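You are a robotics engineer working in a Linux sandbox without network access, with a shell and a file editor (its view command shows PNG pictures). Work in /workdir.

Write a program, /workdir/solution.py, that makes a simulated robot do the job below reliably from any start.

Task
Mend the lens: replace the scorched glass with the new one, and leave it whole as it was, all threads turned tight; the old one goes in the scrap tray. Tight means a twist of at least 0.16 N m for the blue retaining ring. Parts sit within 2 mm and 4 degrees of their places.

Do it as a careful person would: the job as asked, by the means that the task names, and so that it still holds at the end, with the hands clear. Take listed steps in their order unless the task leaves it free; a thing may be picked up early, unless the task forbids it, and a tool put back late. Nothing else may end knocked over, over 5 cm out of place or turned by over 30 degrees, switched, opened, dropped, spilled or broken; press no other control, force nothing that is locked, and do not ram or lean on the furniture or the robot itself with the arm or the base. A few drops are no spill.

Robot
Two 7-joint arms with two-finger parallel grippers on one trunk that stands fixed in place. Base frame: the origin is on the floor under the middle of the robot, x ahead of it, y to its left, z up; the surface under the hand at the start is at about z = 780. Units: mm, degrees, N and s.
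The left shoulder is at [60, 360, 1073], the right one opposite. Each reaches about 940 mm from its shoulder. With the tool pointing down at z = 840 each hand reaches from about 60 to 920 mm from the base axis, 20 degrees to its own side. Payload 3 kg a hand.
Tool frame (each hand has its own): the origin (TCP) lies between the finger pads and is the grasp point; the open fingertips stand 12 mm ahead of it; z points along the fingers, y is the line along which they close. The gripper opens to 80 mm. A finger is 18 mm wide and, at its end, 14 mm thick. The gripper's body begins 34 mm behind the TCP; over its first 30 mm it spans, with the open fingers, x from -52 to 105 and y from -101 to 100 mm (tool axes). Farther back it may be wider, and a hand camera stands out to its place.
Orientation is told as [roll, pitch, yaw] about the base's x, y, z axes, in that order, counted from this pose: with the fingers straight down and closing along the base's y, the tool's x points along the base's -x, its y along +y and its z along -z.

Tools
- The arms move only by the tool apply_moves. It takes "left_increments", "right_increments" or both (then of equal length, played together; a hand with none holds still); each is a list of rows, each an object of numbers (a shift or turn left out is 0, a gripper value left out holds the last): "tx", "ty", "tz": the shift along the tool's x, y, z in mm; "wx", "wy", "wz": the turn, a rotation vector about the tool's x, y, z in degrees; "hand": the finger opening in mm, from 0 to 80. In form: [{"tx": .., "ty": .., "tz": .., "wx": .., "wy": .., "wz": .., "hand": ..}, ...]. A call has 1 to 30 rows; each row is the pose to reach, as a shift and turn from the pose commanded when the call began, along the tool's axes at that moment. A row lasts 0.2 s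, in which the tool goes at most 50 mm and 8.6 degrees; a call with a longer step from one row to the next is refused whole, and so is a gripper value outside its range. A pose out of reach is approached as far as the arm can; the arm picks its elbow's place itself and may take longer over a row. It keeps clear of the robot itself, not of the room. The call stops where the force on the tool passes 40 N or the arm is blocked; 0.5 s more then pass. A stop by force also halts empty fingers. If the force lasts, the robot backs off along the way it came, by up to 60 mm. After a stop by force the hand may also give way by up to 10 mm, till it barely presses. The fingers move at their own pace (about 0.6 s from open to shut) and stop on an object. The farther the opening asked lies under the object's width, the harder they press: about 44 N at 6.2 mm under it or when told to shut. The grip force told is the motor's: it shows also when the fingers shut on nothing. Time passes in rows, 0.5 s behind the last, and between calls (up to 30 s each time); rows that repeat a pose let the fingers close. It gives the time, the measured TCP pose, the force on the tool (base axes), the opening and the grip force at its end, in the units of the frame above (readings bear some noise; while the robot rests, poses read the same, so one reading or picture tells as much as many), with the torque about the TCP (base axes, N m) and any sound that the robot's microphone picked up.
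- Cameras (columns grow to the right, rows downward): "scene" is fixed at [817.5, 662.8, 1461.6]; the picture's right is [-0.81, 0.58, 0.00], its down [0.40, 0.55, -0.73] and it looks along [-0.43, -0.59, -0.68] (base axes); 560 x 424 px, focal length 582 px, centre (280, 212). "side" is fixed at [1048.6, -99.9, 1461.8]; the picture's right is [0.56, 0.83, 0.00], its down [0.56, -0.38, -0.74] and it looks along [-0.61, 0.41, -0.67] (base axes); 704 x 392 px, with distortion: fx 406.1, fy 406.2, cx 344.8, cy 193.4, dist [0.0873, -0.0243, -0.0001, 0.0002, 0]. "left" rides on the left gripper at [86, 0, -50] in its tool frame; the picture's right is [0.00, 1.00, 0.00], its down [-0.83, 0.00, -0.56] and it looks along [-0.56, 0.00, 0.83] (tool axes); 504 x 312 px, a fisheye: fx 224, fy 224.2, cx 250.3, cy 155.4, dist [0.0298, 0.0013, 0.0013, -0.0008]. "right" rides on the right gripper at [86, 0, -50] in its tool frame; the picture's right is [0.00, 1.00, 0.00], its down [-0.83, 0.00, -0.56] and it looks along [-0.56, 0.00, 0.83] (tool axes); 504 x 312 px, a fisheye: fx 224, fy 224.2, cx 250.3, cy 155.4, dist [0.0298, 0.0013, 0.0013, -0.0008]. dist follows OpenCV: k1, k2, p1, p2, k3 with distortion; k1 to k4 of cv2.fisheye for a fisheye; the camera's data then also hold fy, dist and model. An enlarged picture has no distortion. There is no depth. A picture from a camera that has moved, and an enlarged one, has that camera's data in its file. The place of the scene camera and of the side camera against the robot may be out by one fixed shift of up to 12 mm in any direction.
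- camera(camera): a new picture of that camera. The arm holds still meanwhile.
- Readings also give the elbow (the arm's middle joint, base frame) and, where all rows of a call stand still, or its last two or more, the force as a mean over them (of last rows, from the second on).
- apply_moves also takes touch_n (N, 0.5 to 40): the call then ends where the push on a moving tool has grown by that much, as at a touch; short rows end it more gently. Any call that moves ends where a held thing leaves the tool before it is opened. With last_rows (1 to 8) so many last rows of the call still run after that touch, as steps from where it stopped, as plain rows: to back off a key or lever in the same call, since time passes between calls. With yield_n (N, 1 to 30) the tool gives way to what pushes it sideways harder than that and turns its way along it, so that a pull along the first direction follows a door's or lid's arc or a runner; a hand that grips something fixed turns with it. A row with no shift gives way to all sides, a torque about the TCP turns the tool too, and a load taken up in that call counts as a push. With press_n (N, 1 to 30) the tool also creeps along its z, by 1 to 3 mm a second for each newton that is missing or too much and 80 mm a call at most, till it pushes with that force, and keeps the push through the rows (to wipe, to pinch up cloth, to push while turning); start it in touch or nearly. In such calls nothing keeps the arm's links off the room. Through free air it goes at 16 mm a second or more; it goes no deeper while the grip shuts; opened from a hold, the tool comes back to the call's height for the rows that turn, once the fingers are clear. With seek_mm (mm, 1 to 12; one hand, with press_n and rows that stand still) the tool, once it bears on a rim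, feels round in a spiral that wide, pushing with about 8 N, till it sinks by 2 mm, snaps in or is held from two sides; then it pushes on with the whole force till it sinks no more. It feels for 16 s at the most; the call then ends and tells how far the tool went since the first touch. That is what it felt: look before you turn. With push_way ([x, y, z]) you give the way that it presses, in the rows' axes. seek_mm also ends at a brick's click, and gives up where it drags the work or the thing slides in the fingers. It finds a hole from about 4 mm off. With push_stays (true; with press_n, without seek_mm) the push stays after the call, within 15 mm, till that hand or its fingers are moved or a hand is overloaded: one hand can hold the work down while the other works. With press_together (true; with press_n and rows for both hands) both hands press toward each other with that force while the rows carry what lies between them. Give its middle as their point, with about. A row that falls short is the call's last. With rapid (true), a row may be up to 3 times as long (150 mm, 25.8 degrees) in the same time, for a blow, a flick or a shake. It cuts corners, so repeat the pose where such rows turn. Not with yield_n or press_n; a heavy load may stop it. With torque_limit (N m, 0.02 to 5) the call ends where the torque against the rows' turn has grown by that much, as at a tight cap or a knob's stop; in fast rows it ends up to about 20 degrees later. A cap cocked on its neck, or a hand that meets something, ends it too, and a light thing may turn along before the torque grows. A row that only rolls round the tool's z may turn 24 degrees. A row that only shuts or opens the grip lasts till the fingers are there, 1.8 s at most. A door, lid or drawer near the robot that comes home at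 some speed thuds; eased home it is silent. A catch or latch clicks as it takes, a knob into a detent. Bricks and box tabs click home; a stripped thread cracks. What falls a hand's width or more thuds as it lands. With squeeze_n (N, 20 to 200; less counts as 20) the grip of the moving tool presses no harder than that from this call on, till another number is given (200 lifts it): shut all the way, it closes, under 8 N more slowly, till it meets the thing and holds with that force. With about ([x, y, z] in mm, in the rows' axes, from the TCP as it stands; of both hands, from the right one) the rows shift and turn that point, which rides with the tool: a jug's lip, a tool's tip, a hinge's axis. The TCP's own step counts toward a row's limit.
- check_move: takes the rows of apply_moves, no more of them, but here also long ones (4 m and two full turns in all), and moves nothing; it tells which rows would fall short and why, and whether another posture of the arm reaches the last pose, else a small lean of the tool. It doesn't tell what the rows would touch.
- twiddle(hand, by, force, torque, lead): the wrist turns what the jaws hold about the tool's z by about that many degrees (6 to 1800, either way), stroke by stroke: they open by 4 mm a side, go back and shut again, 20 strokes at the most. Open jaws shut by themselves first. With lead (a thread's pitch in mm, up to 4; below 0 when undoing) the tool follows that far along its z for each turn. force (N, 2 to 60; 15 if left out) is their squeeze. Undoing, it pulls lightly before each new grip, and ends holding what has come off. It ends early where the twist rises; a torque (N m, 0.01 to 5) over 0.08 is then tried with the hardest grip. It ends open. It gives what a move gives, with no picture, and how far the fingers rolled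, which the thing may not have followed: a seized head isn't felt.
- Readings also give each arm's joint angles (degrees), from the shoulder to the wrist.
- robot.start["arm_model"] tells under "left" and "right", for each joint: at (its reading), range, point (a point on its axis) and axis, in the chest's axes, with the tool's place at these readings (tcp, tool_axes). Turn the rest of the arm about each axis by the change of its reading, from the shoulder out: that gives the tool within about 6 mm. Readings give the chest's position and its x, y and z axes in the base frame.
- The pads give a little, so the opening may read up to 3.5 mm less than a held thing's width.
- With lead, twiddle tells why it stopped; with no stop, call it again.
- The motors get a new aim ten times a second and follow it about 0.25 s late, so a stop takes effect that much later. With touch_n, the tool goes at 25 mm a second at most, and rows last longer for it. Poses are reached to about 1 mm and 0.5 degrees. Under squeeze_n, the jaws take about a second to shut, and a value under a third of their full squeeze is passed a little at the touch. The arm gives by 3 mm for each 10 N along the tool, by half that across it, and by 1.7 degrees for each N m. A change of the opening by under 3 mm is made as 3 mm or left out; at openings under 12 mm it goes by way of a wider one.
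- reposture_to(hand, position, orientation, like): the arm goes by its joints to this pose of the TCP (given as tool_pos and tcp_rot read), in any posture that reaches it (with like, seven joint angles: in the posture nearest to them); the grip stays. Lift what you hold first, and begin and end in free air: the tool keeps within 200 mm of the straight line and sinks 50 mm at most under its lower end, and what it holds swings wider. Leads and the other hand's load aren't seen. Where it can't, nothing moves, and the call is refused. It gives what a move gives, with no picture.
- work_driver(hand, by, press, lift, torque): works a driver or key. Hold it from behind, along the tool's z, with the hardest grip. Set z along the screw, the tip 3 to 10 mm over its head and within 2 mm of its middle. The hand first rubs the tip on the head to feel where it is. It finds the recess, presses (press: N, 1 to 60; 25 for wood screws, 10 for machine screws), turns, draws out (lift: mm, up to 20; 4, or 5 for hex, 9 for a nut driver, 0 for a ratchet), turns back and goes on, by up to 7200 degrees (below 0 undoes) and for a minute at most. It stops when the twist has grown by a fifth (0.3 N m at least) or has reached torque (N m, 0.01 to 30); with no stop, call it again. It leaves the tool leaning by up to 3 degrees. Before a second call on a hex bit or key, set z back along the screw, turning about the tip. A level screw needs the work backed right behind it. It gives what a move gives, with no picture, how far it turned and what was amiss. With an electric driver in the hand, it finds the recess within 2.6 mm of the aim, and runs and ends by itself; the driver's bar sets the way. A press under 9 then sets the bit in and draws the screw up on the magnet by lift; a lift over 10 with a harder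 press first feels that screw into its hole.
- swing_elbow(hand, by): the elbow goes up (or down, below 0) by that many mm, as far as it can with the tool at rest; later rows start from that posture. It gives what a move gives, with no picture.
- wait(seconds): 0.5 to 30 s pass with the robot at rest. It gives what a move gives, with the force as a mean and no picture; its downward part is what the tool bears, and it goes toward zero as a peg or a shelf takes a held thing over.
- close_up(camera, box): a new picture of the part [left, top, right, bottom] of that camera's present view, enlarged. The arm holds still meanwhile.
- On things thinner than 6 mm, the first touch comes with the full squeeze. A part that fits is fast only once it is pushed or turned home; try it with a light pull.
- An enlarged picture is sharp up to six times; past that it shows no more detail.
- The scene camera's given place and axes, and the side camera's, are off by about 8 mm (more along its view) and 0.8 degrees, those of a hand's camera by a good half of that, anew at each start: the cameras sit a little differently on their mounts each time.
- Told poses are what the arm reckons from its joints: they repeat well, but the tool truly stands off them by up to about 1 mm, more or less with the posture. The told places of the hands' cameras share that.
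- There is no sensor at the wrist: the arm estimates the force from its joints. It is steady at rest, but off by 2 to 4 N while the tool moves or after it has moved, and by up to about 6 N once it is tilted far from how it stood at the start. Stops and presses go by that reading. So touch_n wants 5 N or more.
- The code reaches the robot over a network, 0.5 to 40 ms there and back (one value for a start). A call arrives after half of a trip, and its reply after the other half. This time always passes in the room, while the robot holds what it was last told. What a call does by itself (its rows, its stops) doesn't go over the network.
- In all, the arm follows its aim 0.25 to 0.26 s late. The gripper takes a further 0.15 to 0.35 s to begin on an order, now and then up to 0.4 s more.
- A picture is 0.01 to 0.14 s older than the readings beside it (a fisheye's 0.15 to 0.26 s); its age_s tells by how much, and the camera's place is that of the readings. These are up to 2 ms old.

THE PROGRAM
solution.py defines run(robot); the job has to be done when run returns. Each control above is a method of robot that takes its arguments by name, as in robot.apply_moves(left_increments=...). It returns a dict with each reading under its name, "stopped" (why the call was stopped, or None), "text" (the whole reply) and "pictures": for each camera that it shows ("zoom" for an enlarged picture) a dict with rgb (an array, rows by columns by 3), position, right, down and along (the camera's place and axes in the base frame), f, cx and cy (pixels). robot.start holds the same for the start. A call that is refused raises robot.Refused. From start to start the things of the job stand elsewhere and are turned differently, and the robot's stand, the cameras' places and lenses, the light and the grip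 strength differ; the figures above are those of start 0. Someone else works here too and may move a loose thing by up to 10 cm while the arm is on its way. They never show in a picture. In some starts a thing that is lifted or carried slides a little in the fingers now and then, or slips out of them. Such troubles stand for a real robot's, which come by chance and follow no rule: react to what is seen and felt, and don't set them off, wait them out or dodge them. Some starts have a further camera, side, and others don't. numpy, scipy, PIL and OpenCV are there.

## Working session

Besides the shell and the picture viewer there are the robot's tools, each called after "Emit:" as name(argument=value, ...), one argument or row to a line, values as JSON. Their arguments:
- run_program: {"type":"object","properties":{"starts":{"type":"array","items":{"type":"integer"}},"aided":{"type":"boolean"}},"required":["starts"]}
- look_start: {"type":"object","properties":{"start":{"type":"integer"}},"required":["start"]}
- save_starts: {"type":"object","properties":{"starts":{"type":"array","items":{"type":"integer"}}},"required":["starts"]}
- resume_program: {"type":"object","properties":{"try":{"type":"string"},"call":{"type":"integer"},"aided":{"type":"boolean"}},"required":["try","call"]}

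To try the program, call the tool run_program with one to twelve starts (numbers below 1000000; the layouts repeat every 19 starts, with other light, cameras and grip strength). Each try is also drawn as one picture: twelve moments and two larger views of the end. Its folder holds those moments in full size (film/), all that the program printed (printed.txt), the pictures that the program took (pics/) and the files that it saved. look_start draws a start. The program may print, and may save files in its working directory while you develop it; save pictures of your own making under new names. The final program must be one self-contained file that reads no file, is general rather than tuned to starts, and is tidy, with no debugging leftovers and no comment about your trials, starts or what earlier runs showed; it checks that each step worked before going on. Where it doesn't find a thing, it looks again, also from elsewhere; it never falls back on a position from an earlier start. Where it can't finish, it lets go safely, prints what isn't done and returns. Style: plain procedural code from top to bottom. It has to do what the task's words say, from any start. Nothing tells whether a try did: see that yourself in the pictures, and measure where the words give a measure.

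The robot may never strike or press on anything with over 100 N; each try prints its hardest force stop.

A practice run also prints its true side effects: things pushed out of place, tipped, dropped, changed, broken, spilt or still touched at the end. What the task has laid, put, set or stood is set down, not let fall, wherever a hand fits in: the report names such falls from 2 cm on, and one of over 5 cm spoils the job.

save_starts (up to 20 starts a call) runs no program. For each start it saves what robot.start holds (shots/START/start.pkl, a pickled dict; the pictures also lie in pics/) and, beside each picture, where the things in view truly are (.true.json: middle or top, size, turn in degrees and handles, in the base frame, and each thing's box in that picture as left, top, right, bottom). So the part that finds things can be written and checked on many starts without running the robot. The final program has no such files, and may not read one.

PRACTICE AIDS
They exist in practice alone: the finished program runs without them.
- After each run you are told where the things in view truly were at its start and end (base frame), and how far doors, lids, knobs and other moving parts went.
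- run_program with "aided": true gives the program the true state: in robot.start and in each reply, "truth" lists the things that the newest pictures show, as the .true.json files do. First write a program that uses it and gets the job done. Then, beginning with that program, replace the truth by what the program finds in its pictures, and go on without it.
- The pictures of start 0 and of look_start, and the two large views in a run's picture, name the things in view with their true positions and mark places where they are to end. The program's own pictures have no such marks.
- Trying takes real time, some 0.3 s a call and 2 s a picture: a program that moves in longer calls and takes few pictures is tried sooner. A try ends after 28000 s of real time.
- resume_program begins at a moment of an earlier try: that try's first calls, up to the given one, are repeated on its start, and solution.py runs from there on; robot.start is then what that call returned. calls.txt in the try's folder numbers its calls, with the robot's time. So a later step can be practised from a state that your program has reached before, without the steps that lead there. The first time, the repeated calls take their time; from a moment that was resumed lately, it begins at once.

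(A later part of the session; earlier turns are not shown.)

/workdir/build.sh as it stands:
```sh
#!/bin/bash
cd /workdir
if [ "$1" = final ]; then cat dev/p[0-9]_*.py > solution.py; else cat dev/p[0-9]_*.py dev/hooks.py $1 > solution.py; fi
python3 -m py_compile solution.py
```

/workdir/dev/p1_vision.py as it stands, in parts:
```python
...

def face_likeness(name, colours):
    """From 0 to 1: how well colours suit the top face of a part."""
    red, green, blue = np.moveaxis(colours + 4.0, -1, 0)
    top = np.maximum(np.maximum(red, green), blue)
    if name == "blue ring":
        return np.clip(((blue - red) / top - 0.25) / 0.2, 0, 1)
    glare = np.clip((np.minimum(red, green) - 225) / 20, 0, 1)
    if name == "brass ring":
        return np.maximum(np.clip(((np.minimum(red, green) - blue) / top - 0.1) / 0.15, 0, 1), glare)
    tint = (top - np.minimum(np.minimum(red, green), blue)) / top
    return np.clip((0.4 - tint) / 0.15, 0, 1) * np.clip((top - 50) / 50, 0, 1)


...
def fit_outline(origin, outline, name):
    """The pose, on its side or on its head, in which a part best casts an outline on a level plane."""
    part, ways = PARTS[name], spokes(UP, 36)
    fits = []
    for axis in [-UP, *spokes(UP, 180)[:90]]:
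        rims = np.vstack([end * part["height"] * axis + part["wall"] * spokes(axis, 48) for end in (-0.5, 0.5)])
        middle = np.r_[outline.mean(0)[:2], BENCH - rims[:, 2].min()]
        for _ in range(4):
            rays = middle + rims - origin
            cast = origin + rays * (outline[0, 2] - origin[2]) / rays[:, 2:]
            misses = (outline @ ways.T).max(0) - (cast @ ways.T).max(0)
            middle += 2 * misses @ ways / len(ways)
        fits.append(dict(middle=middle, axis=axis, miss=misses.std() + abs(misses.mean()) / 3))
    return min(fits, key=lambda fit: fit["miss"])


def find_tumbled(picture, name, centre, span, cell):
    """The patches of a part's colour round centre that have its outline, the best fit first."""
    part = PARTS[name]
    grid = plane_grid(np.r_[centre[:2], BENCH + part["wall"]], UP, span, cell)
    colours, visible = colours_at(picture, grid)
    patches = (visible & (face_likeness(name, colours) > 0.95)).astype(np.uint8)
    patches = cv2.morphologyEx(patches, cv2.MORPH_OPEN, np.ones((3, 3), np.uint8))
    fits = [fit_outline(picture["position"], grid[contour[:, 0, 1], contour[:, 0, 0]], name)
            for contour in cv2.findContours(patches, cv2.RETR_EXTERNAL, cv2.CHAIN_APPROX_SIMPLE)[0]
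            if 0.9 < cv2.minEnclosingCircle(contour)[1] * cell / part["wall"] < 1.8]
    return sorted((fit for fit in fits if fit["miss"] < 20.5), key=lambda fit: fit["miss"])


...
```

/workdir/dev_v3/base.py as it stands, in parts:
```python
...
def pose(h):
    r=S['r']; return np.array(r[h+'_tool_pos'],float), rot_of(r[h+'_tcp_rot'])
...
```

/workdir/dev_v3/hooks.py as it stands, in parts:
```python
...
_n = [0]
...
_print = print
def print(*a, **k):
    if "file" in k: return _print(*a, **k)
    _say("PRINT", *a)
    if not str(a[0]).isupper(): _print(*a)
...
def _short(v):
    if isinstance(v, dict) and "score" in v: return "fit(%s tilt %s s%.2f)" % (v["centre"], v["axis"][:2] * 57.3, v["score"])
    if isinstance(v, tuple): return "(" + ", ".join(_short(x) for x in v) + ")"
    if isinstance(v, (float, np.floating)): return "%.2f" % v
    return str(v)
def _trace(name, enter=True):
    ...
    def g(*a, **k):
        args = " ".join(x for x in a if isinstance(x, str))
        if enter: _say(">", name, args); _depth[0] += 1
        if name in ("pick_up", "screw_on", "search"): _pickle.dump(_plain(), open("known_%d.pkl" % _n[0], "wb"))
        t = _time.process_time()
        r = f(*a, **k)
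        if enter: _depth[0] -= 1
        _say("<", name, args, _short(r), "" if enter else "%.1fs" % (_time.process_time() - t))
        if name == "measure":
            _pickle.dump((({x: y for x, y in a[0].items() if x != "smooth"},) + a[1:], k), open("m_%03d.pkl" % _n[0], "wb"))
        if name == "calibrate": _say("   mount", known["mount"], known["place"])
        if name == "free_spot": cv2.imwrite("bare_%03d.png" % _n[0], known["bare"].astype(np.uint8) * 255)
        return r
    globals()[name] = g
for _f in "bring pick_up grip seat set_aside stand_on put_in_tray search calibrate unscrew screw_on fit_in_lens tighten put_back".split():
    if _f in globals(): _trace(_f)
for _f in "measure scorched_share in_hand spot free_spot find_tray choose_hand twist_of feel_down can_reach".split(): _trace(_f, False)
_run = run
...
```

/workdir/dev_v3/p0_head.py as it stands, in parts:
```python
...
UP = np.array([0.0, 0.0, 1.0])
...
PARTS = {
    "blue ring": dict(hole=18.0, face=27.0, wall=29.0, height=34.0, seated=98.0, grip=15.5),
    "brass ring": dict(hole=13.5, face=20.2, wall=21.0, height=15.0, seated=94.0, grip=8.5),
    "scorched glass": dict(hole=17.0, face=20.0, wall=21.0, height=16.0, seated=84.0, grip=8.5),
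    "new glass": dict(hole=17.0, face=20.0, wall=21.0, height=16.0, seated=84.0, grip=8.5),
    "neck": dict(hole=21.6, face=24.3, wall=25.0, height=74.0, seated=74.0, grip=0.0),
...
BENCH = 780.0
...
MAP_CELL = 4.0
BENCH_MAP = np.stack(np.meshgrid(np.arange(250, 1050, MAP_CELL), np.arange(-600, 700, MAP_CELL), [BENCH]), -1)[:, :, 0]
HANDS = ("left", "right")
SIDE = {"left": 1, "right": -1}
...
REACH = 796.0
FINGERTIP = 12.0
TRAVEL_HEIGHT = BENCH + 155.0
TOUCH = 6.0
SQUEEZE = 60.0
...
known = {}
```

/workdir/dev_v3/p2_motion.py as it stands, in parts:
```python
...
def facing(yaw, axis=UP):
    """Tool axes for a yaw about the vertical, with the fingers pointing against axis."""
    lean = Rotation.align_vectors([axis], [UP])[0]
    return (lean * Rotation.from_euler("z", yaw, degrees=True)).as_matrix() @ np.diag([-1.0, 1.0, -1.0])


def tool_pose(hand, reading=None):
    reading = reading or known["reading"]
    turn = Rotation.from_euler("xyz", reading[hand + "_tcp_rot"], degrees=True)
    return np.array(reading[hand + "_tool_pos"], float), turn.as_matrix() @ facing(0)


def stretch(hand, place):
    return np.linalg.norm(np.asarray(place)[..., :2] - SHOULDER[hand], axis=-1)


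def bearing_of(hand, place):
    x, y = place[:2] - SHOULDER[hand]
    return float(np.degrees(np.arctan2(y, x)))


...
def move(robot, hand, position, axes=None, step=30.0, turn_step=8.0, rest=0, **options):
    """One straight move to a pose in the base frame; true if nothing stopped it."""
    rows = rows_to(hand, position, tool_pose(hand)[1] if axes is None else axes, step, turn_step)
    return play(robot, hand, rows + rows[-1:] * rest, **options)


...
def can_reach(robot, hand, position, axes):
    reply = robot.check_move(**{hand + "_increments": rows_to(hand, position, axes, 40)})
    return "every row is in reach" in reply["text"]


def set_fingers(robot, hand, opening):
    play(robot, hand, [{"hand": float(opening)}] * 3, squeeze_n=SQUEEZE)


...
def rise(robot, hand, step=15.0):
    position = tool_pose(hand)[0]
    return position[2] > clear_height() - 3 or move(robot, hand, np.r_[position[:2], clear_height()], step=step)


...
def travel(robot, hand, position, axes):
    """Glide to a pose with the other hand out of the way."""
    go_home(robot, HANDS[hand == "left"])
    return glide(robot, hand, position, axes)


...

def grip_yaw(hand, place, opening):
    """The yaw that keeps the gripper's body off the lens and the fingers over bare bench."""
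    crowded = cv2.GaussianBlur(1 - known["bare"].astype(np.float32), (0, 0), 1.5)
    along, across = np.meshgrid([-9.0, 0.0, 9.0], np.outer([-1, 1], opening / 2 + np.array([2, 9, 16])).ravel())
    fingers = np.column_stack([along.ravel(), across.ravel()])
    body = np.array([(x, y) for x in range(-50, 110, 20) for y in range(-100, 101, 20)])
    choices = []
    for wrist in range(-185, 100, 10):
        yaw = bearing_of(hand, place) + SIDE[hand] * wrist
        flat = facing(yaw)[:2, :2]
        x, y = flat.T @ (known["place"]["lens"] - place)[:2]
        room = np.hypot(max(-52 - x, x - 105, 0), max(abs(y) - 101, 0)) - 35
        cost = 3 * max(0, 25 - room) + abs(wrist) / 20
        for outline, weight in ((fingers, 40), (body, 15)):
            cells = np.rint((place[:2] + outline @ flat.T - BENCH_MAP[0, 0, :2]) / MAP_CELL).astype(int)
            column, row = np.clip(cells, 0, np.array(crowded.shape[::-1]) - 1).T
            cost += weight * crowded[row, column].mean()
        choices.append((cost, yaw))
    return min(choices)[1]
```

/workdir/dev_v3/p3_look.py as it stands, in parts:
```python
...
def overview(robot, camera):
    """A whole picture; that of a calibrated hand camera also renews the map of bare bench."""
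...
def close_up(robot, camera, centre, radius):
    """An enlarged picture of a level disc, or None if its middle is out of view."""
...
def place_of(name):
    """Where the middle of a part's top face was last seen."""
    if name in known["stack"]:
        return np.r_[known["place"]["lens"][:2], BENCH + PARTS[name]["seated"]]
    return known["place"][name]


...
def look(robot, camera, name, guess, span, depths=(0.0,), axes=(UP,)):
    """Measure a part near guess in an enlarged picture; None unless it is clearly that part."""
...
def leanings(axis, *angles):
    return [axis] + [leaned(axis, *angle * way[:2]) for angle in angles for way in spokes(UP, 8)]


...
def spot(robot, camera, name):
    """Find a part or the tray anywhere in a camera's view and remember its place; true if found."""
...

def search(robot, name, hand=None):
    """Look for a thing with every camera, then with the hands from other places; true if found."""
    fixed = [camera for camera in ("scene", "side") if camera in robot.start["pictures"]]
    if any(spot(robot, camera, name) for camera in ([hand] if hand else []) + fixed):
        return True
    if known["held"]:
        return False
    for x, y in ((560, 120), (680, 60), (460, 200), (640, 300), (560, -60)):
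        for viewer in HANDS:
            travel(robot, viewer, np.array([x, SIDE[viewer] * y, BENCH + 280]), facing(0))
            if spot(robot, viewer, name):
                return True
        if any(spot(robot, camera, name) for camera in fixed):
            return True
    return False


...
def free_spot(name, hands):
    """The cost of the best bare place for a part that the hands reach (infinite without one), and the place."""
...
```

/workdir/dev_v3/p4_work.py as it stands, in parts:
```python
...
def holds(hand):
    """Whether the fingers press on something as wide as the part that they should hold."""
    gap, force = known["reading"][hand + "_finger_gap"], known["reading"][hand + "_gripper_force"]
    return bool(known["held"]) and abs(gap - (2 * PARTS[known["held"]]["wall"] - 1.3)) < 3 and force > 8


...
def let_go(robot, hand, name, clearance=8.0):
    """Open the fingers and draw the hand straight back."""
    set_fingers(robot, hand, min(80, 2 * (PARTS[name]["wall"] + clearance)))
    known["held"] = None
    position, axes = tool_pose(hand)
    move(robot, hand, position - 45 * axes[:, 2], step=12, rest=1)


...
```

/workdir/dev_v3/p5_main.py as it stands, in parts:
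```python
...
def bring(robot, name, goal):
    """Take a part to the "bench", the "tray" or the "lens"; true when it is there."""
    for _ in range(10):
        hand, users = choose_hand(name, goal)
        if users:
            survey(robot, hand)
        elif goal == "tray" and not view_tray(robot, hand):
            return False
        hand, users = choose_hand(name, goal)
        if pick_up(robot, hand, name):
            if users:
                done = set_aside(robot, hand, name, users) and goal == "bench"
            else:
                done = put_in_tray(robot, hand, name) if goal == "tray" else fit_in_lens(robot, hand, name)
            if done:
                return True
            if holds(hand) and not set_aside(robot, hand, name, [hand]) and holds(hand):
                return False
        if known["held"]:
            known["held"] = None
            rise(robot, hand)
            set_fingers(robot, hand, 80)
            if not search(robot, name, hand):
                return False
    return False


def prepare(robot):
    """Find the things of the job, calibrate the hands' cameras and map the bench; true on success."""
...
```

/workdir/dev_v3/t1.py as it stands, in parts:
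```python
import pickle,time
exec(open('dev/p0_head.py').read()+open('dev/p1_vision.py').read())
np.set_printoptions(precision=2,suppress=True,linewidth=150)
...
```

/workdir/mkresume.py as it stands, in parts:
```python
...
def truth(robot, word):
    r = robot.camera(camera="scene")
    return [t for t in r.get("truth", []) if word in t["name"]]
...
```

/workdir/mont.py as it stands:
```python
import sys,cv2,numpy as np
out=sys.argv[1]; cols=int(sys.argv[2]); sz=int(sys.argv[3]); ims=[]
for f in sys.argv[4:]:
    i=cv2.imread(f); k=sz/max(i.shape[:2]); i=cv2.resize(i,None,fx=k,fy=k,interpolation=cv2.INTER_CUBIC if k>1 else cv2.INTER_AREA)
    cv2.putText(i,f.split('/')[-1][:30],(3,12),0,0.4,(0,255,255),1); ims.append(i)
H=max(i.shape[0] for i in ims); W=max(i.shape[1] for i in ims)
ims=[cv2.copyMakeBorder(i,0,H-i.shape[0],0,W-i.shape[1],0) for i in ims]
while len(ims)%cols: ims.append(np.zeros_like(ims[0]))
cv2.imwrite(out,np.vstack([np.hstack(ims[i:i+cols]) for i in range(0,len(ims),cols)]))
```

```bash
cd /workdir && python3 - <<'EOF'
def edit(f, pairs):
    s=open(f).read()
    for a,b in pairs:
        assert s.count(a)==1,(f,a,s.count(a))
        s=s.replace(a,b)
    open(f,'w').write(s)

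edit('dev/p1_vision.py', [
('''def face_likeness(name, colours):
    """From 0 to 1: how well colours suit the top face of a part."""''','''def face_likeness(name, colours, most=1.0):
    """How well colours suit the top face of a part: 0 for not at all, 1 or more for fully."""'''),
('return np.clip(((blue - red) / top - 0.25) / 0.2, 0, 1)','return np.clip(((blue - red) / top - 0.25) / 0.2, 0, most)'),
('/ top - 0.1) / 0.15, 0, 1), glare)','/ top - 0.1) / 0.15, 0, most), glare)'),
('np.clip((top - 50) / 50, 0, 1)','np.clip((top - 50) / 50, 0, most)'),
('''    patches = (visible & (face_likeness(name, colours) > 0.95)).astype(np.uint8)
    patches = cv2.morphologyEx(patches, cv2.MORPH_OPEN, np.ones((3, 3), np.uint8))
    fits = [fit_outline(picture["position"], grid[contour[:, 0, 1], contour[:, 0, 0]], name)
            for contour in cv2.findContours(patches, cv2.RETR_EXTERNAL, cv2.CHAIN_APPROX_SIMPLE)[0]
            if 0.9 < cv2.minEnclosingCircle(contour)[1] * cell / part["wall"] < 1.8]
    return sorted((fit for fit in fits if fit["miss"] < 20.5), key=lambda fit: fit["miss"])
''','''    likeness = face_likeness(name, colours, 2.0) * visible
    fits = []
    for level in (0.3, 0.9, 1.5):
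        patches = cv2.morphologyEx((likeness > level).astype(np.uint8), cv2.MORPH_OPEN, np.ones((3, 3), np.uint8))
        fits += [fit_outline(picture["position"], grid[contour[:, 0, 1], contour[:, 0, 0]], name)
                 for contour in cv2.findContours(patches, cv2.RETR_EXTERNAL, cv2.CHAIN_APPROX_SIMPLE)[0]
                 if 0.9 < cv2.minEnclosingCircle(contour)[1] * cell / part["wall"] < 1.8]
    fits = [fit for fit in fits if fit["miss"] < 1.6 and (fit["lying"] or name == "blue ring")]
    return min(fits, key=lambda fit: fit["miss"], default=None)
'''),
('''    """The patches of a part's colour round centre that have its outline, the best fit first."""''',
 '''    """The pose of a part that lies on its side or stands on its head round centre, or None."""'''),
('''        fits.append(dict(middle=middle, axis=axis, miss=misses.std() + abs(misses.mean()) / 3))''',
 '''        fits.append(dict(middle=middle, axis=axis, lying=axis[2] == 0, miss=misses.std() + abs(misses.mean()) / 3))'''),
])

edit('dev/p2_motion.py', [
('''def tool_pose(hand, reading=None):''','''def attitude(yaw, pitch, bank=0.0):
    """Tool axes for a yaw, pitched about the closing line (the camera rising) and banked across it."""
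    return facing(yaw) @ Rotation.from_rotvec([bank, pitch, 0.0], degrees=True).as_matrix()


def tool_pose(hand, reading=None):'''),
('''def grip_yaw(hand, place, opening):
    """The yaw that keeps the gripper's body off the lens and the fingers over bare bench."""
    crowded = cv2.GaussianBlur(1 - known["bare"].astype(np.float32), (0, 0), 1.5)
''','''def crowding(points):
    """From 0 to 1: how far the bench under points is taken by other things."""
    crowded = cv2.GaussianBlur(1 - known["bare"].astype(np.float32), (0, 0), 1.5)
    cells = np.rint((points[:, :2] - BENCH_MAP[0, 0, :2]) / MAP_CELL).astype(int)
    column, row = np.clip(cells, 0, np.array(crowded.shape[::-1]) - 1).T
    return crowded[row, column]


def hindrance(position, axes):
    """How deep the gripper's body would stand in the lens and in other things at a pose."""
    body = position + GRIPPER_BODY @ axes.T
    at_lens = np.linalg.norm(body[:, :2] - known["place"]["lens"][:2], axis=1) < 42
    tops = np.where(at_lens, place_of(known["stack"][-1])[2] + 5, BENCH + 25 * crowding(body))
    return float((np.maximum(tops - body[:, 2], 0) * np.where(at_lens, 10, 1)).sum())


def descend(robot, hand, goal, attitudes, allowed):
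    """Lower the tool to goal, or to a touch at most allowed above it, in the least hindered attitude that works."""
    for axes in sorted(attitudes, key=lambda axes: hindrance(goal + allowed / 2 * UP, axes)):
        if travel(robot, hand, goal + 130 * UP, axes) and can_reach(robot, hand, goal, axes):
            if move(robot, hand, goal + 50 * UP, axes, 5, touch_n=TOUCH):
                move(robot, hand, goal, axes, 2, touch_n=TOUCH)
            if tool_pose(hand)[0][2] < goal[2] + allowed:
                return True
        rise(robot, hand)
    return False


def grip_yaw(hand, place, opening):
    """The yaw that keeps the gripper's body off the lens and the fingers over bare bench."""
'''),
('''    body = np.array([(x, y) for x in range(-50, 110, 20) for y in range(-100, 101, 20)])
''',''),
('''        for outline, weight in ((fingers, 40), (body, 15)):
            cells = np.rint((place[:2] + outline @ flat.T - BENCH_MAP[0, 0, :2]) / MAP_CELL).astype(int)
            column, row = np.clip(cells, 0, np.array(crowded.shape[::-1]) - 1).T
            cost += weight * crowded[row, column].mean()
''','''        for outline, weight in ((fingers, 40), (GRIPPER_BODY[:, :2], 15)):
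            cost += weight * crowding(place[:2] + outline @ flat.T).mean()
'''),
])
edit('dev/p0_head.py', [
('''FINGERTIP = 12.0
''','''FINGERTIP = 12.0
GRIPPER_BODY = np.array([(x, y, z) for x in range(-50, 110, 20) for y in range(-100, 101, 20) for z in (-34, -90, -150)])
'''),
])
edit('dev/p3_look.py', [
('''def search(robot, name, hand=None):
    """Look for a thing with every camera, then with the hands from other places; true if found."""
    fixed = [camera for camera in ("scene", "side") if camera in robot.start["pictures"]]
    if any(spot(robot, camera, name) for camera in ([hand] if hand else []) + fixed):
        return True
    if known["held"]:
        return False
    for x, y in ((560, 120), (680, 60), (460, 200), (640, 300), (560, -60)):
        for viewer in HANDS:
            travel(robot, viewer, np.array([x, SIDE[viewer] * y, BENCH + 280]), facing(0))
            if spot(robot, viewer, name):
                return True
        if any(spot(robot, camera, name) for camera in fixed):
            return True
    return False
''','''def viewpoints(robot, hand):
    """The cameras to look with in turn: as they stand, then with the hands taken to other places."""
    fixed = [camera for camera in ("scene", "side") if camera in robot.start["pictures"]]
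    yield from ([hand] if hand else []) + fixed
    if known["held"]:
        return
    for x, y in ((560, 120), (680, 60), (460, 200), (640, 300), (560, -60)):
        for viewer in HANDS:
            travel(robot, viewer, np.array([x, SIDE[viewer] * y, BENCH + 280]), facing(0))
            yield viewer
        yield from fixed


def search(robot, name, hand=None):
    """Look for a thing from every viewpoint; true if found."""
    return any(spot(robot, camera, name) for camera in viewpoints(robot, hand))
'''),
])
open('dev/p5_slip.py','w').write('''

# ---------------------------------------------------------------- parts that slipped from the fingers

def top_faces_camera(robot, hand, name):
    """Whether a part gripped on its side shows its top face to the hand's camera."""
    position, axes = tool_pose(hand)
    guess = position + 6 * axes[:, 2] + PARTS[name]["height"] / 2 * axes[:, 0]
    return bool(look(robot, hand, name, guess, 8, (0.0, 2.0, -2.0, 4.0, -4.0), leanings(axes[:, 0], 5)))


def turn_over(robot, hand, name, fit):
    """Take a tumbled part across its wall and set it down so leaned that it settles a quarter turn nearer upright."""
    part, middle = PARTS[name], fit["middle"]
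    yaw = np.degrees(np.arctan2(fit["axis"][1], fit["axis"][0]))
    if fit["lying"]:
        attitudes = [attitude(yaw + turn, 0, bank) for bank in (0, 15, -15) for turn in (0, 180)]
    else:
        attitudes = [attitude(bearing_of(hand, middle) + turn, -25) for turn in (90, -90, 45, -45, 0, 135, -135, 180)]
    set_fingers(robot, hand, 80)
    if not descend(robot, hand, middle + 5 * UP, attitudes, 4):
        return None
    set_fingers(robot, hand, 0)
    known["held"] = name
    floor = free_spot(name, [hand])[1]
    if holds(hand):
        pitch = -42 if name == "blue ring" and fit["lying"] and not top_faces_camera(robot, hand, name) else 55
        yaws = [bearing_of(hand, floor) + turn for turn in (90, -90, 60, -60, 120, -120)]
        for attitudes in ([attitude(yaw, pitch) for yaw in yaws], [facing(yaw) for yaw in yaws]):
            if descend(robot, hand, floor + 14 * UP, attitudes, 32):
                break
    place = tool_pose(hand)[0]
    let_go(robot, hand, name)
    rise(robot, hand)
    return np.r_[place[:2], BENCH + part["wall"]]


def set_upright(robot, name, place):
    """Look at a tumbled part from above and turn it over until it stands upright; true if it does."""
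    for _ in range(5):
        hand = min(known["mount"], key=lambda hand: stretch(hand, place))
        axes = facing(bearing_of(hand, place))
        travel(robot, hand, place + 120 * UP - 55 * axes[:, 0] * (stretch(hand, place) < REACH - 55), axes)
        if spot(robot, hand, name):
            return True
        picture = close_up(robot, hand, place, 70)
        fit = picture and find_tumbled(picture, name, place, 70, 0.5)
        place = turn_over(robot, hand, name, fit) if fit else None
        if place is None:
            return False
    return False


def recover(robot, hand, name):
    """Find a part that is no longer where it was, and set it upright if it has tumbled; true if it stands."""
    for camera in viewpoints(robot, hand):
        if spot(robot, camera, name):
            return True
        if camera in known["mount"]:
            fit = find_tumbled(overview(robot, camera), name, tool_pose(camera)[0], 400, 1.0)
            if fit and set_upright(robot, name, fit["middle"]):
                return True
    return False
''')
import os
os.rename('dev/p5_main.py','dev/p6_main.py')
edit('dev/p6_main.py', [('''            if not search(robot, name, hand):
                return False
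    return False


def prepare''','''            if not recover(robot, hand, name):
                return False
    return False


def prepare''')])
edit('dev/hooks.py', [('tighten put_back"','tighten put_back recover set_upright turn_over descend"'),
 ('feel_down can_reach"','feel_down can_reach find_tumbled top_faces_camera"'),
 ('''    if isinstance(v, tuple)''','''    if isinstance(v, dict) and "miss" in v: return "tumbled(%s axis %s miss %.2f)" % (v["middle"], v["axis"], v["miss"])
    if isinstance(v, tuple)'''),
 ('("pick_up", "screw_on", "search")','("pick_up", "screw_on", "search", "recover", "turn_over")'),
 ('''        if name == "measure":''','''        if name == "find_tumbled":
            _pickle.dump((({x: y for x, y in a[0].items() if x != "smooth"},) + a[1:], k), open("t_%03d.pkl" % _n[0], "wb"))
        if name == "measure":''')])
EOF
cat > dev/e9.py <<'EOF'
def experiment(robot):
    h = "left"
    _print(recover(robot, h, "blue ring"), known["place"]["blue ring"], truth(robot, "blue ret"))
EOF
python3 mkresume.py runs/020_start41/known_102.pkl dev/e9.py
```

```text
(no output)
```

Emit:
resume_program(
  try="020_start41",
  call=102,
  aided=true,
)

```text
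start 41: the program ran to its end; ended at 245 s after 41 calls; force stops 0; side effects: none; picture: runs/022_start41/film.png
truly, at the start (base frame, mm): lens barrel middle [771.0, 82.0, 817.0], turned -100.0 degrees; new glass middle [771.0, 298.0, 791.0], turned 102.0 degrees; brass pressure ring middle [771.0, 82.0, 866.0], turned -100.0 degrees; blue retaining ring middle [771.0, 82.0, 861.0], turned -100.0 degrees; scorched glass middle [771.0, 82.0, 856.0], turned -100.0 degrees; lens scrap top [710.0, -70.0, 784.0], turned -90.0 degrees; scrap tray middle [710.0, -70.0, 792.0], turned -90.0 degrees; white optics pad middle [781.0, 247.0, 782.0], turned -113.0 degrees
truly, at the end (base frame, mm): lens barrel middle [771.0, 82.0, 817.0], turned -100.0 degrees; new glass middle [771.0, 298.0, 791.0], turned 102.0 degrees; brass pressure ring middle [770.0, 82.0, 866.0], turned -100.0 degrees; blue retaining ring middle [686.0, 308.0, 797.0], turned 86.0 degrees; scorched glass middle [770.0, 82.0, 856.0], turned -100.0 degrees; lens scrap top [710.0, -70.0, 784.0], turned -90.0 degrees; white optics pad middle [781.0, 247.0, 782.0], turned -113.0 degrees; blue reset button middle [938.0, 419.0, 826.0], slid to -0.0 (shut 0.0, open 2.0); ink pad middle [1000.0, 260.0, 788.0], turned -90.0 degrees; keyboard drawer middle [758.0, 380.0, 650.0], slid to 0.0 (shut 0.0, open 240.0); grade dial middle [935.0, 478.0, 834.0], turned to -45.0 degrees (shut -45.0, open 45.0); white lot card middle [955.0, 90.0, 781.0], turned -87.0 degrees; rubber stamp middle [1030.0, 359.0, 819.0], turned -90.0 degrees; extractor switch middle [935.0, 542.0, 834.0], turned to 40.0 degrees (shut -40.0, open 40.0); small cleaning brush middle [1040.0, 450.0, 797.0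], turned -90.0 degrees; scrap tray middle [710.0, -70.0, 792.0], turned -90.0 degrees
truly, parts that move: keyboard drawer slides from 0 (shut) to 240 (open) mm: 0 at the start, 0 to 0 on the way, 0 at the end; blue reset button slides from 0 (shut) to 2 (open) mm: -0 at the start, -0 to -0 on the way, -0 at the end; grade dial turns from -45 (shut) to 45 (open) degrees: -45 at the start, -45 to -45 on the way, -45 at the end; extractor switch turns from -40 (shut) to 40 (open) degrees: 40 at the start, 40 to 40 on the way, 40 at the end
True [685.29 307.25 814.18] [{'name': 'blue retaining ring', 'centre': [686.0, 308.0, 797.0], 'size': [58.0, 58.0, 34.0], 'yaw': 86.0, 'tilt': 0, 'foot_top_z': [780.0, 813.0]}]
```

```bash
cd /workdir && cut -c1-210 runs/022_start41/log.txt
```

```text
  1  . wait r {'seconds': 0.5} t193 [401.2, -400.6, 1099.7] [0.0, 0.1, 0.0] F [1.3, 1.4, 0.6] Mz -0.09 gap 80.2 0.1  
  5  > recover left blue ring
  7   < measure blue ring fit([692.41 181.2  795.26] tilt [-1.58  8.62] s0.05) 1.0s
  8   < measure blue ring fit([900.56 430.11 881.33] tilt [-6.05  6.35] s0.18) 0.9s
  9   < measure blue ring fit([692.27 179.99 798.77] tilt [11.59  2.09] s0.05) 1.0s
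 10   < measure blue ring fit([682.94 186.27 819.57] tilt [-12.46   2.8 ] s0.04) 1.1s
 10   < spot left blue ring False 4.4s
 11   < find_tumbled blue ring tumbled([679.57 181.59 809.  ] axis [0.74 0.67 0.  ] miss 0.93) 0.3s
 11   > set_upright blue ring
 12    . apply l  t199 [732.2, 166.3, 934.5] [0.2, 0.1, -16.0] F [0.5, 1.4, 0.3] Mz -0.02 gap 80.2 0.0  
 13    . apply l  t200 [732.6, 166.5, 929.5] [-0.2, -0.3, -16.0] F [0.9, 0.2, -0.4] Mz 0.0 gap 80.2 0.1  
 15    < measure blue ring fit([685.75 189.75 796.41] tilt [ 5.4  -0.43] s0.05) 1.0s
 16    < measure blue ring fit([901.8  401.67 886.23] tilt [-0.88  9.04] s0.16) 0.8s
 17    < measure blue ring None 0.7s
 18    < measure blue ring fit([981.21 462.42 857.49] tilt [-10.25   1.23] s0.22) 0.8s
 18    < spot left blue ring False 3.6s
 19    < find_tumbled blue ring tumbled([679.93 181.43 809.  ] axis [0.74 0.67 0.  ] miss 0.70) 0.1s
 19    > turn_over left blue ring
 20     . apply l  t205 [732.5, 166.3, 929.6] [-0.1, -0.3, -16.0] F [0.8, 0.3, -0.4] Mz 0.0 gap 80.2 0.1  
 20     > descend left
 21      . apply l  t205 [732.5, 166.1, 934.3] [-0.2, -0.3, -16.0] F [0.8, 0.7, -0.1] Mz -0.06 gap 80.2 0.1  
 22      . apply l  t208 [679.5, 182.1, 944.7] [-14.8, 0.1, 41.8] F [1.0, 1.3, -0.5] Mz -0.03 gap 80.2 0.0  
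 23      < can_reach left True 0.0s
 24      . apply l {'touch_n': 6.0} t212 [680.6, 181.6, 864.4] [-14.8, 0.1, 41.8] F [1.4, 0.2, 0.5] Mz 0.03 gap 80.2 0.2  
 25      . apply l {'touch_n': 6.0} t217 [679.8, 180.5, 813.8] [-15.2, -0.1, 42.2] F [0.5, 0.7, 0.1] Mz 0.01 gap 80.2 0.1  
 25     < descend left True 
 26     . apply l  t219 [679.9, 180.4, 813.8] [-15.2, -0.1, 42.2] F [0.7, 0.9, 0.3] Mz 0.01 gap 56.6 23.9  
 26     < free_spot blue ring (66.87, [678. 284. 780.]) 0.0s
 27     < measure blue ring None 0.4s
 27     < top_faces_camera left blue ring False 0.4s
 27     > descend left
 28      . apply l  t221 [679.9, 180.9, 916.6] [-15.2, -0.1, 42.1] F [1.6, 1.3, -2.2] Mz -0.16 gap 56.6 24.2  
 29      . apply l  t224 [679.2, 232.9, 919.4] [0.0, 0.0, -27.1] F [0.5, 0.3, -1.2] Mz 0.08 gap 56.6 24.1  
 30      . apply l  t227 [678.4, 283.6, 925.0] [0.1, -42.2, -97.1] F [0.5, 0.6, -0.7] Mz -0.17 gap 56.6 24.4  
 31      < can_reach left True 0.0s
 32      . apply l {'touch_n': 6.0} t231 [677.9, 284.3, 844.0] [-0.2, -41.7, -96.8] F [2.3, 0.7, -1.0] Mz -0.11 gap 56.6 23.7  
 33      . apply l {'touch_n': 6.0} t235 [677.9, 284.3, 815.1] [0.0, -41.9, -97.1] F [0.8, 0.4, -0.1] Mz -0.04 gap 56.6 24.4 stopped in row 17 (left hand): touch 
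 33     < descend left True 
 34     . apply l  t236 [677.9, 284.3, 815.1] [0.0, -41.9, -97.1] F [0.8, 0.2, 0.1] Mz -0.04 gap 73.7 0.0  
 35     . apply l  t238 [681.4, 314.2, 848.1] [0.0, -41.9, -97.1] F [1.1, -0.2, 0.2] Mz -0.15 gap 73.7 0.0  
 36     . apply l  t239 [681.0, 313.8, 934.9] [0.0, -41.9, -97.1] F [2.0, 2.0, -0.1] Mz -0.13 gap 73.7 0.1  
 36    < turn_over left blue ring [677.9 284.3 809. ] 
 37    . apply l  t243 [732.7, 277.8, 936.3] [0.0, -0.2, -7.0] F [0.6, 1.3, -0.1] Mz -0.05 gap 73.7 0.1  
 38    . apply l  t244 [732.6, 277.8, 928.1] [-0.1, -0.2, -7.0] F [0.2, 1.9, 0.0] Mz 0.09 gap 73.7 0.1  
 40    < measure blue ring fit([685.29 307.25 814.18] tilt [ 0.11 -0.12] s0.94) 0.7s
 40    < spot left blue ring True 1.0s
 40   < set_upright blue ring True 
 40  < recover left blue ring True 
```

View /workdir/runs/022_start41/film.png

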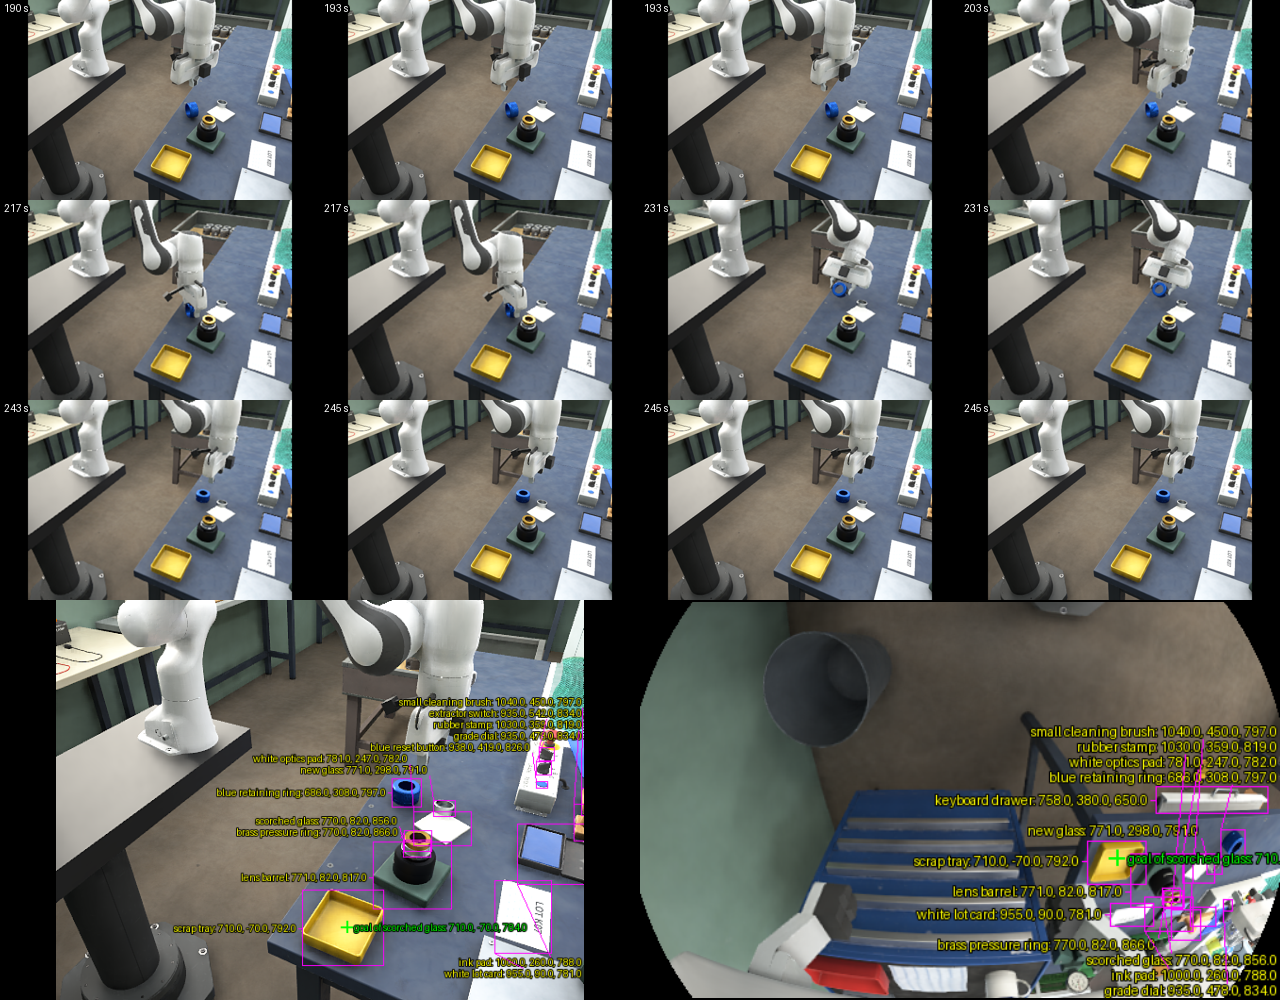

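```bash
cd /workdir && cat > dev/e9.py <<'EOF'
def tell(robot, word):
    return [(t["centre"], t.get("tilt")) for t in truth(robot, word)]
def tumble(robot, h, name):
    top = place_of(name)
    return turn_over(robot, h, name, dict(middle=top - PARTS[name]["height"] / 2 * UP + (4 * UP if name != "blue ring" else 0), axis=-UP, lying=False))
def experiment(robot):
    global top_faces_camera
    h = "left"
    _print("up", recover(robot, h, "blue ring"), tell(robot, "blue ret"))
    place = tumble(robot, h, "blue ring")
    _print("side", place, tell(robot, "blue ret"))
    axes = facing(bearing_of(h, place))
    travel(robot, h, place + 120 * UP - 55 * axes[:, 0], axes)
    overview(robot, h)
    fit = find_tumbled(close_up(robot, h, place, 70), "blue ring", place, 70, 0.5)
    real = top_faces_camera
    top_faces_camera = lambda *a: not real(*a)
    place = turn_over(robot, h, "blue ring", fit)
    top_faces_camera = real
    _print("head", place, tell(robot, "blue ret"))
    _print("up", recover(robot, h, "blue ring"), tell(robot, "blue ret"))
    for name, word in (("brass ring", "brass"), ("scorched glass", "scorched")):
        _print(bring(robot, name, "bench"))
        place = tumble(robot, h, name)
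        _print("side", place, tell(robot, word))
        _print("up", recover(robot, h, name), tell(robot, word))
EOF
python3 mkresume.py runs/020_start41/known_102.pkl dev/e9.py
```

```text
(no output)
```

Emit:
resume_program(
  try="020_start41",
  call=102,
  aided=true,
)

```text
start 41: the program ran to its end; ended at 682 s after 346 calls; force stops 0; side effects: none; picture: runs/023_start41/film.png
truly, at the start (base frame, mm): lens barrel middle [771.0, 82.0, 817.0], turned -100.0 degrees; new glass middle [771.0, 298.0, 791.0], turned 102.0 degrees; brass pressure ring middle [771.0, 82.0, 866.0], turned -100.0 degrees; blue retaining ring middle [771.0, 82.0, 861.0], turned -100.0 degrees; scorched glass middle [771.0, 82.0, 856.0], turned -100.0 degrees; lens scrap top [710.0, -70.0, 784.0], turned -90.0 degrees; scrap tray middle [710.0, -70.0, 792.0], turned -90.0 degrees; white optics pad middle [781.0, 247.0, 782.0], turned -113.0 degrees
truly, at the end (base frame, mm): lens barrel middle [771.0, 82.0, 817.0], turned -100.0 degrees; new glass middle [771.0, 298.0, 791.0], turned 102.0 degrees; brass pressure ring middle [722.0, 330.0, 787.0], turned 120.0 degrees; blue retaining ring middle [676.0, 190.0, 797.0], turned 113.0 degrees; scorched glass middle [665.0, 37.0, 801.0], turned 152.0 degrees; lens scrap top [710.0, -70.0, 784.0], turned -90.0 degrees; scrap tray middle [710.0, -70.0, 792.0], turned -90.0 degrees
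truly, parts that move: keyboard drawer slides from 0 (shut) to 240 (open) mm: 0 at the start, 0 to 0 on the way, 0 at the end; blue reset button slides from 0 (shut) to 2 (open) mm: -0 at the start, -0 to -0 on the way, -0 at the end; grade dial turns from -45 (shut) to 45 (open) degrees: -45 at the start, -45 to -45 on the way, -45 at the end; extractor switch turns from -40 (shut) to 40 (open) degrees: 40 at the start, 40 to 40 on the way, 40 at the end; bench scale tare button slides from 0 (shut) to 2 (open) mm: -0 at the start, -0 to -0 on the way, -0 at the end; gauge plunger slides from 0 (shut) to 10 (open) mm: -0 at the start, -0 to -0 on the way, -0 at the end
up True [([675.0, 315.0, 797.0], 0)]
side [674.1 188.7 809. ] [([670.0, 193.0, 809.0], 90)]
head [701.7 356.1 809. ] [([709.0, 379.0, 797.0], 180)]
up True [([676.0, 190.0, 797.0], 0)]
True
side [714.2 360.4 801. ] [([722.0, 330.0, 787.0], 0)]
up True [([722.0, 330.0, 787.0], 0)]
True
side [665.9  31.4 801. ] [([665.0, 37.0, 801.0], 90)]
up True [([665.0, 37.0, 801.0], 90)]
```

```bash
cd /workdir && grep -v '\. apply\|measure.* s0\.[0-3]\|measure.*None\|can_reach.*True\|feel_down' runs/023_start41/log.txt | sed -n '22,400p' | cut -c1-150 | grep -v '> descend\|descend left True' | head -150
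```

```text
 50   < free_spot blue ring (77.23, [674. 188. 780.]) 0.0s
 59  < turn_over left blue ring [674.1 188.7 809. ] 
 64  < find_tumbled blue ring tumbled([669.16 191.88 809.  ] axis [0.72 0.69 0.  ] miss 0.74) 0.1s
 64  > turn_over left blue ring
 71   < free_spot blue ring (84.96, [702. 356. 780.]) 0.0s
 72   < top_faces_camera left blue ring False 0.3s
 80  < turn_over left blue ring [701.7 356.1 809. ] 
 81  > recover left blue ring
 86   < spot left blue ring False 3.4s
 87   < find_tumbled blue ring tumbled([708.36 377.54 797.  ] axis [-0. -0. -1.] miss 0.48) 0.2s
 87   > set_upright blue ring
 91    < spot left blue ring False 1.2s
 92    < find_tumbled blue ring tumbled([708.15 378.25 797.  ] axis [-0. -0. -1.] miss 0.14) 0.1s
 92    > turn_over left blue ring
100     < free_spot blue ring (76.40, [682. 288. 780.]) 0.0s
109    < turn_over left blue ring [682.3 287.9 809. ] 
113    < spot left blue ring False 1.3s
114    < find_tumbled blue ring tumbled([684.24 287.55 809.  ] axis [0.1  0.99 0.  ] miss 0.73) 0.1s
114    > turn_over left blue ring
121     < free_spot blue ring (77.23, [674. 188. 780.]) 0.0s
122     < measure blue ring fit([681.73 270.47 809.8 ] tilt [ -5.44 -57.04] s0.92) 0.3s
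122     < top_faces_camera left blue ring True 0.3s
130    < turn_over left blue ring [674.1 188.  809. ] 
134    < measure blue ring fit([675.17 190.1  813.91] tilt [0.19 0.05] s0.98) 0.7s
134    < spot left blue ring True 1.0s
134   < set_upright blue ring True 
134  < recover left blue ring True 
135  > bring brass ring bench
135   < free_spot brass ring (65.28, [682. 280. 780.]) 0.0s
135   < choose_hand brass ring bench (left, ['left']) 0.0s
140   < free_spot brass ring (67.02, [686. 288. 780.]) 0.0s
140   < choose_hand brass ring bench (left, ['left']) 0.0s
140   > pick_up left brass ring
140    > grip left brass ring
142     < measure brass ring fit([770.44  81.34 874.73] tilt [-0.02 -0.13] s0.90) 0.3s
145     < measure brass ring fit([770.46  81.38 874.82] tilt [ 0.18 -0.12] s0.90) 0.2s
149     < measure brass ring fit([770.59  81.04 874.2 ] tilt [ 0.19 -0.09] s0.95) 0.7s
149     < in_hand left brass ring ([ 0.03 -0.18  4.4 ], [-0. -0. -1.]) 0.7s
149    < grip left brass ring True 
150   < pick_up left brass ring True 
150   > set_aside left brass ring
150    < free_spot brass ring (66.96, [686. 288. 780.]) 0.0s
150    > stand_on left brass ring
152     < measure brass ring fit([686.1  287.63 890.9 ] tilt [-0.13 -0.14] s0.84) 1.0s
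152     < in_hand left brass ring ([ 0.11 -0.5   3.9 ], [-0. -0. -1.]) 1.0s
156    < stand_on left brass ring True 
156   < set_aside left brass ring True 
156  < bring brass ring bench True 
156  > turn_over left brass ring
164   < free_spot brass ring (85.28, [714. 360. 780.]) 0.0s
173  < turn_over left brass ring [714.2 360.4 801. ] 
174  > recover left brass ring
176   < measure brass ring fit([720.82 329.04 794.98] tilt [0.21 0.32] s0.96) 0.4s
176   < spot left brass ring True 0.7s
176  < recover left brass ring True 
177  > bring scorched glass bench
177   < free_spot scorched glass (87.38, [790. 372. 780.]) 0.0s
177   < choose_hand scorched glass bench (left, ['left']) 0.0s
181   < free_spot scorched glass (92.36, [798. 388. 780.]) 0.0s
181   < choose_hand scorched glass bench (left, ['left']) 0.0s
181   > pick_up left scorched glass
181    > grip left scorched glass
183     < measure scorched glass fit([770.08  80.67 863.73] tilt [ 0.14 -0.01] s0.85) 0.5s
186     < measure scorched glass fit([770.35  80.38 864.51] tilt [ 0.17 -0.13] s0.93) 0.2s
190     < measure scorched glass fit([770.22  80.36 864.59] tilt [ 0.2  -0.09] s0.95) 0.7s
190     < in_hand left scorched glass ([ 0.36 -0.39  2.71], [-0.01 -0.   -1.  ]) 0.7s
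190    < grip left scorched glass True 
191   < pick_up left scorched glass True 
191   > set_aside left scorched glass
191    < free_spot scorched glass (92.66, [798. 388. 780.]) 0.0s
191    > stand_on left scorched glass
193     < measure scorched glass fit([796.87 388.16 882.71] tilt [0.16 0.17] s0.91) 0.6s
193     < in_hand left scorched glass ([0.64 0.06 2.88], [-0.01 -0.   -1.  ]) 0.6s
197    < stand_on left scorched glass True 
197   < set_aside left scorched glass True 
197  < bring scorched glass bench True 
197  > turn_over left scorched glass
205   < free_spot scorched glass (97.48, [666.  32. 780.]) 0.0s
213  < turn_over left scorched glass [665.9  31.4 801. ] 
214  > recover left scorched glass
216   < measure scorched glass fit([770.86 299.77 800.6 ] tilt [-0.26 10.26] s0.92) 0.4s
216   < scorched_share  0.00 0.0s
220   < spot left scorched glass False 3.3s
221   < find_tumbled scorched glass None 0.2s
223   < measure scorched glass fit([766.56 300.3  799.47] tilt [ 0.51 10.39] s0.87) 0.4s
223   < scorched_share  0.00 0.0s
227   < spot scene scorched glass False 3.1s
230   < measure scorched glass fit([765.78 298.96 803.58] tilt [ 0.07 10.29] s0.88) 0.4s
230   < scorched_share  0.00 0.0s
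233   < measure scorched glass fit([762.93  81.09 847.49] tilt [-0.01 -0.78] s0.44) 0.9s
233   < spot side scorched glass False 3.8s
236   < measure scorched glass fit([769.5  300.82 798.21] tilt [ 0.26 10.34] s0.88) 0.4s
236   < scorched_share  0.00 0.0s
239   < measure scorched glass fit([1120.49  272.5   869.31] tilt [-2.31  0.68] s0.41) 0.8s
240   < spot left scorched glass False 3.9s
241   < find_tumbled scorched glass tumbled([665.49  35.17 801.  ] axis [0.59 0.81 0.  ] miss 1.49) 0.3s
241   > set_upright scorched glass
246    < measure scorched glass fit([1062.36  236.54  877.99] tilt [ 0.81 -0.07] s0.53) 0.7s
246    < scorched_share  0.00 0.0s
247    < measure scorched glass fit([1049.59  148.12  880.66] tilt [0.4  0.02] s0.44) 0.7s
249    < spot left scorched glass False 3.7s
250    < find_tumbled scorched glass None 0.1s
250   < set_upright scorched glass False 
259   < spot right scorched glass False 4.0s
260   < find_tumbled scorched glass None 0.1s
263   < measure scorched glass fit([766.56 300.3  799.48] tilt [ 0.55 10.37] s0.88) 0.4s
263   < scorched_share  0.00 0.0s
266   < spot scene scorched glass False 3.8s
269   < measure scorched glass fit([762.99  81.07 847.57] tilt [ 0.09 -0.61] s0.47) 0.8s
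270   < measure scorched glass fit([765.49 299.11 803.25] tilt [ 0.12 10.29] s0.88) 0.4s
270   < scorched_share  0.00 0.0s
272   < spot side scorched glass False 3.4s
276   < measure scorched glass fit([737.83  77.42 896.66] tilt [5.57 0.82] s0.43) 0.8s
277   < measure scorched glass fit([768.54 299.95 798.55] tilt [ 0.24 10.39] s0.90) 0.5s
277   < scorched_share  0.00 0.0s
278   < measure scorched glass fit([1012.83  578.92  761.04] tilt [-4.06 -9.14] s0.40) 0.7s
280   < spot left scorched glass False 3.8s
281   < find_tumbled scorched glass None 0.2s
286   < measure scorched glass fit([770.33 301.57 798.79] tilt [ 0.52 10.38] s0.81) 0.8s
286   < scorched_share  0.00 0.0s
289   < spot right scorched glass False 4.1s
290   < find_tumbled scorched glass None 0.1s
293   < measure scorched glass fit([766.51 300.63 799.24] tilt [ 0.49 10.37] s0.88) 0.4s
293   < scorched_share  0.00 0.0s
296   < spot scene scorched glass False 3.6s
299   < measure scorched glass fit([765.7  299.   803.48] tilt [ 0.1  10.28] s0.88) 0.4s
299   < scorched_share  0.00 0.0s
300   < measure scorched glass fit([765.27  81.03 849.92] tilt [-0.23 -0.56] s0.43) 0.7s
302   < spot side scorched glass False 3.2s
306   < measure scorched glass fit([769.97 300.79 798.33] tilt [ 0.17 10.41] s0.88) 0.4s
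306   < scorched_share  0.00 0.0s
308   < spot left scorched glass False 2.0s
309   < find_tumbled scorched glass None 0.2s
313   < measure scorched glass fit([720.62  50.11 885.32] tilt [-1.21 -1.3 ] s0.47) 0.8s
315   < measure scorched glass fit([1183.19   86.76  846.85] tilt [-2.41  2.05] s0.42) 0.7s
316   < spot right scorched glass False 3.2s
317   < find_tumbled scorched glass None 0.1s
320   < measure scorched glass fit([766.54 300.43 799.39] tilt [ 0.51 10.4 ] s0.88) 0.4s
320   < scorched_share  0.00 0.0s
323   < spot scene scorched glass False 3.7s
326   < measure scorched glass fit([764.94  81.04 849.59] tilt [-0.13 -0.59] s0.47) 0.8s
327   < measure scorched glass fit([765.62 299.04 803.39] tilt [ 0.09 10.25] s0.88) 0.4s
327   < scorched_share  0.00 0.0s
329   < spot side scorched glass False 3.5s
333   < measure scorched glass fit([770.24 299.9  797.98] tilt [ 0.2  10.36] s0.92) 0.4s
333   < scorched_share  0.00 0.0s
334   < measure scorched glass fit([1087.01  468.8   718.79] tilt [-0.77 -1.12] s0.42) 0.8s
337   < spot left scorched glass False 3.9s
338   < find_tumbled scorched glass None 0.3s
343   < measure scorched glass fit([1147.43  275.18  859.01] tilt [-1.4   0.74] s0.46) 0.9s
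```

```bash
cd /workdir && tail -8 runs/023_start41/log.txt | cut -c1-170; cat > dev/t8.py <<'EOF'
import sys, pickle, glob, time
exec("".join(open(f).read() for f in sorted(glob.glob("/workdir/dev/p[0-3]_*.py"))))
np.set_printoptions(precision=1, suppress=True)
out=[]
for f in sys.argv[1:]:
    a,k = pickle.load(open(f, "rb"))
    n="/tmp/%s.png"%f.split("/")[-1][:-4]
    cv2.imwrite(n, a[0]["rgb"][...,::-1]); out.append(n)
    if "/t_" in f:
        l=face_likeness(a[1], a[0]["rgb"].astype(np.float32), 2.0)
        n=n[:-4]+"l.png"; cv2.imwrite(n, (l*127).astype(np.uint8)); out.append(n)
print(" ".join(out))
EOF
python3 mont.py /tmp/a.png 3 420 $(python3 dev/t8.py runs/023_start41/t_{221,241,250}.pkl $(ls runs/023_start41/m_*.pkl | tail -1) runs/023_start41/m_246.pkl)
```

```text
342   < measure scorched glass fit([1112.45  144.38  873.98] tilt [0.12 0.1 ] s0.38) 0.8s
343   < measure scorched glass fit([1147.43  275.18  859.01] tilt [-1.4   0.74] s0.46) 0.9s
344   < measure scorched glass fit([741.86  37.1  886.08] tilt [-0.97 -1.29] s0.49) 0.9s
344   < scorched_share  0.05 0.0s
345   < measure scorched glass fit([660.43  31.89 801.35] tilt [ 6.6  -8.78] s0.75) 0.8s
345   < scorched_share  0.39 0.0s
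345   < spot right scorched glass True 3.7s
345  < recover left scorched glass True 
```

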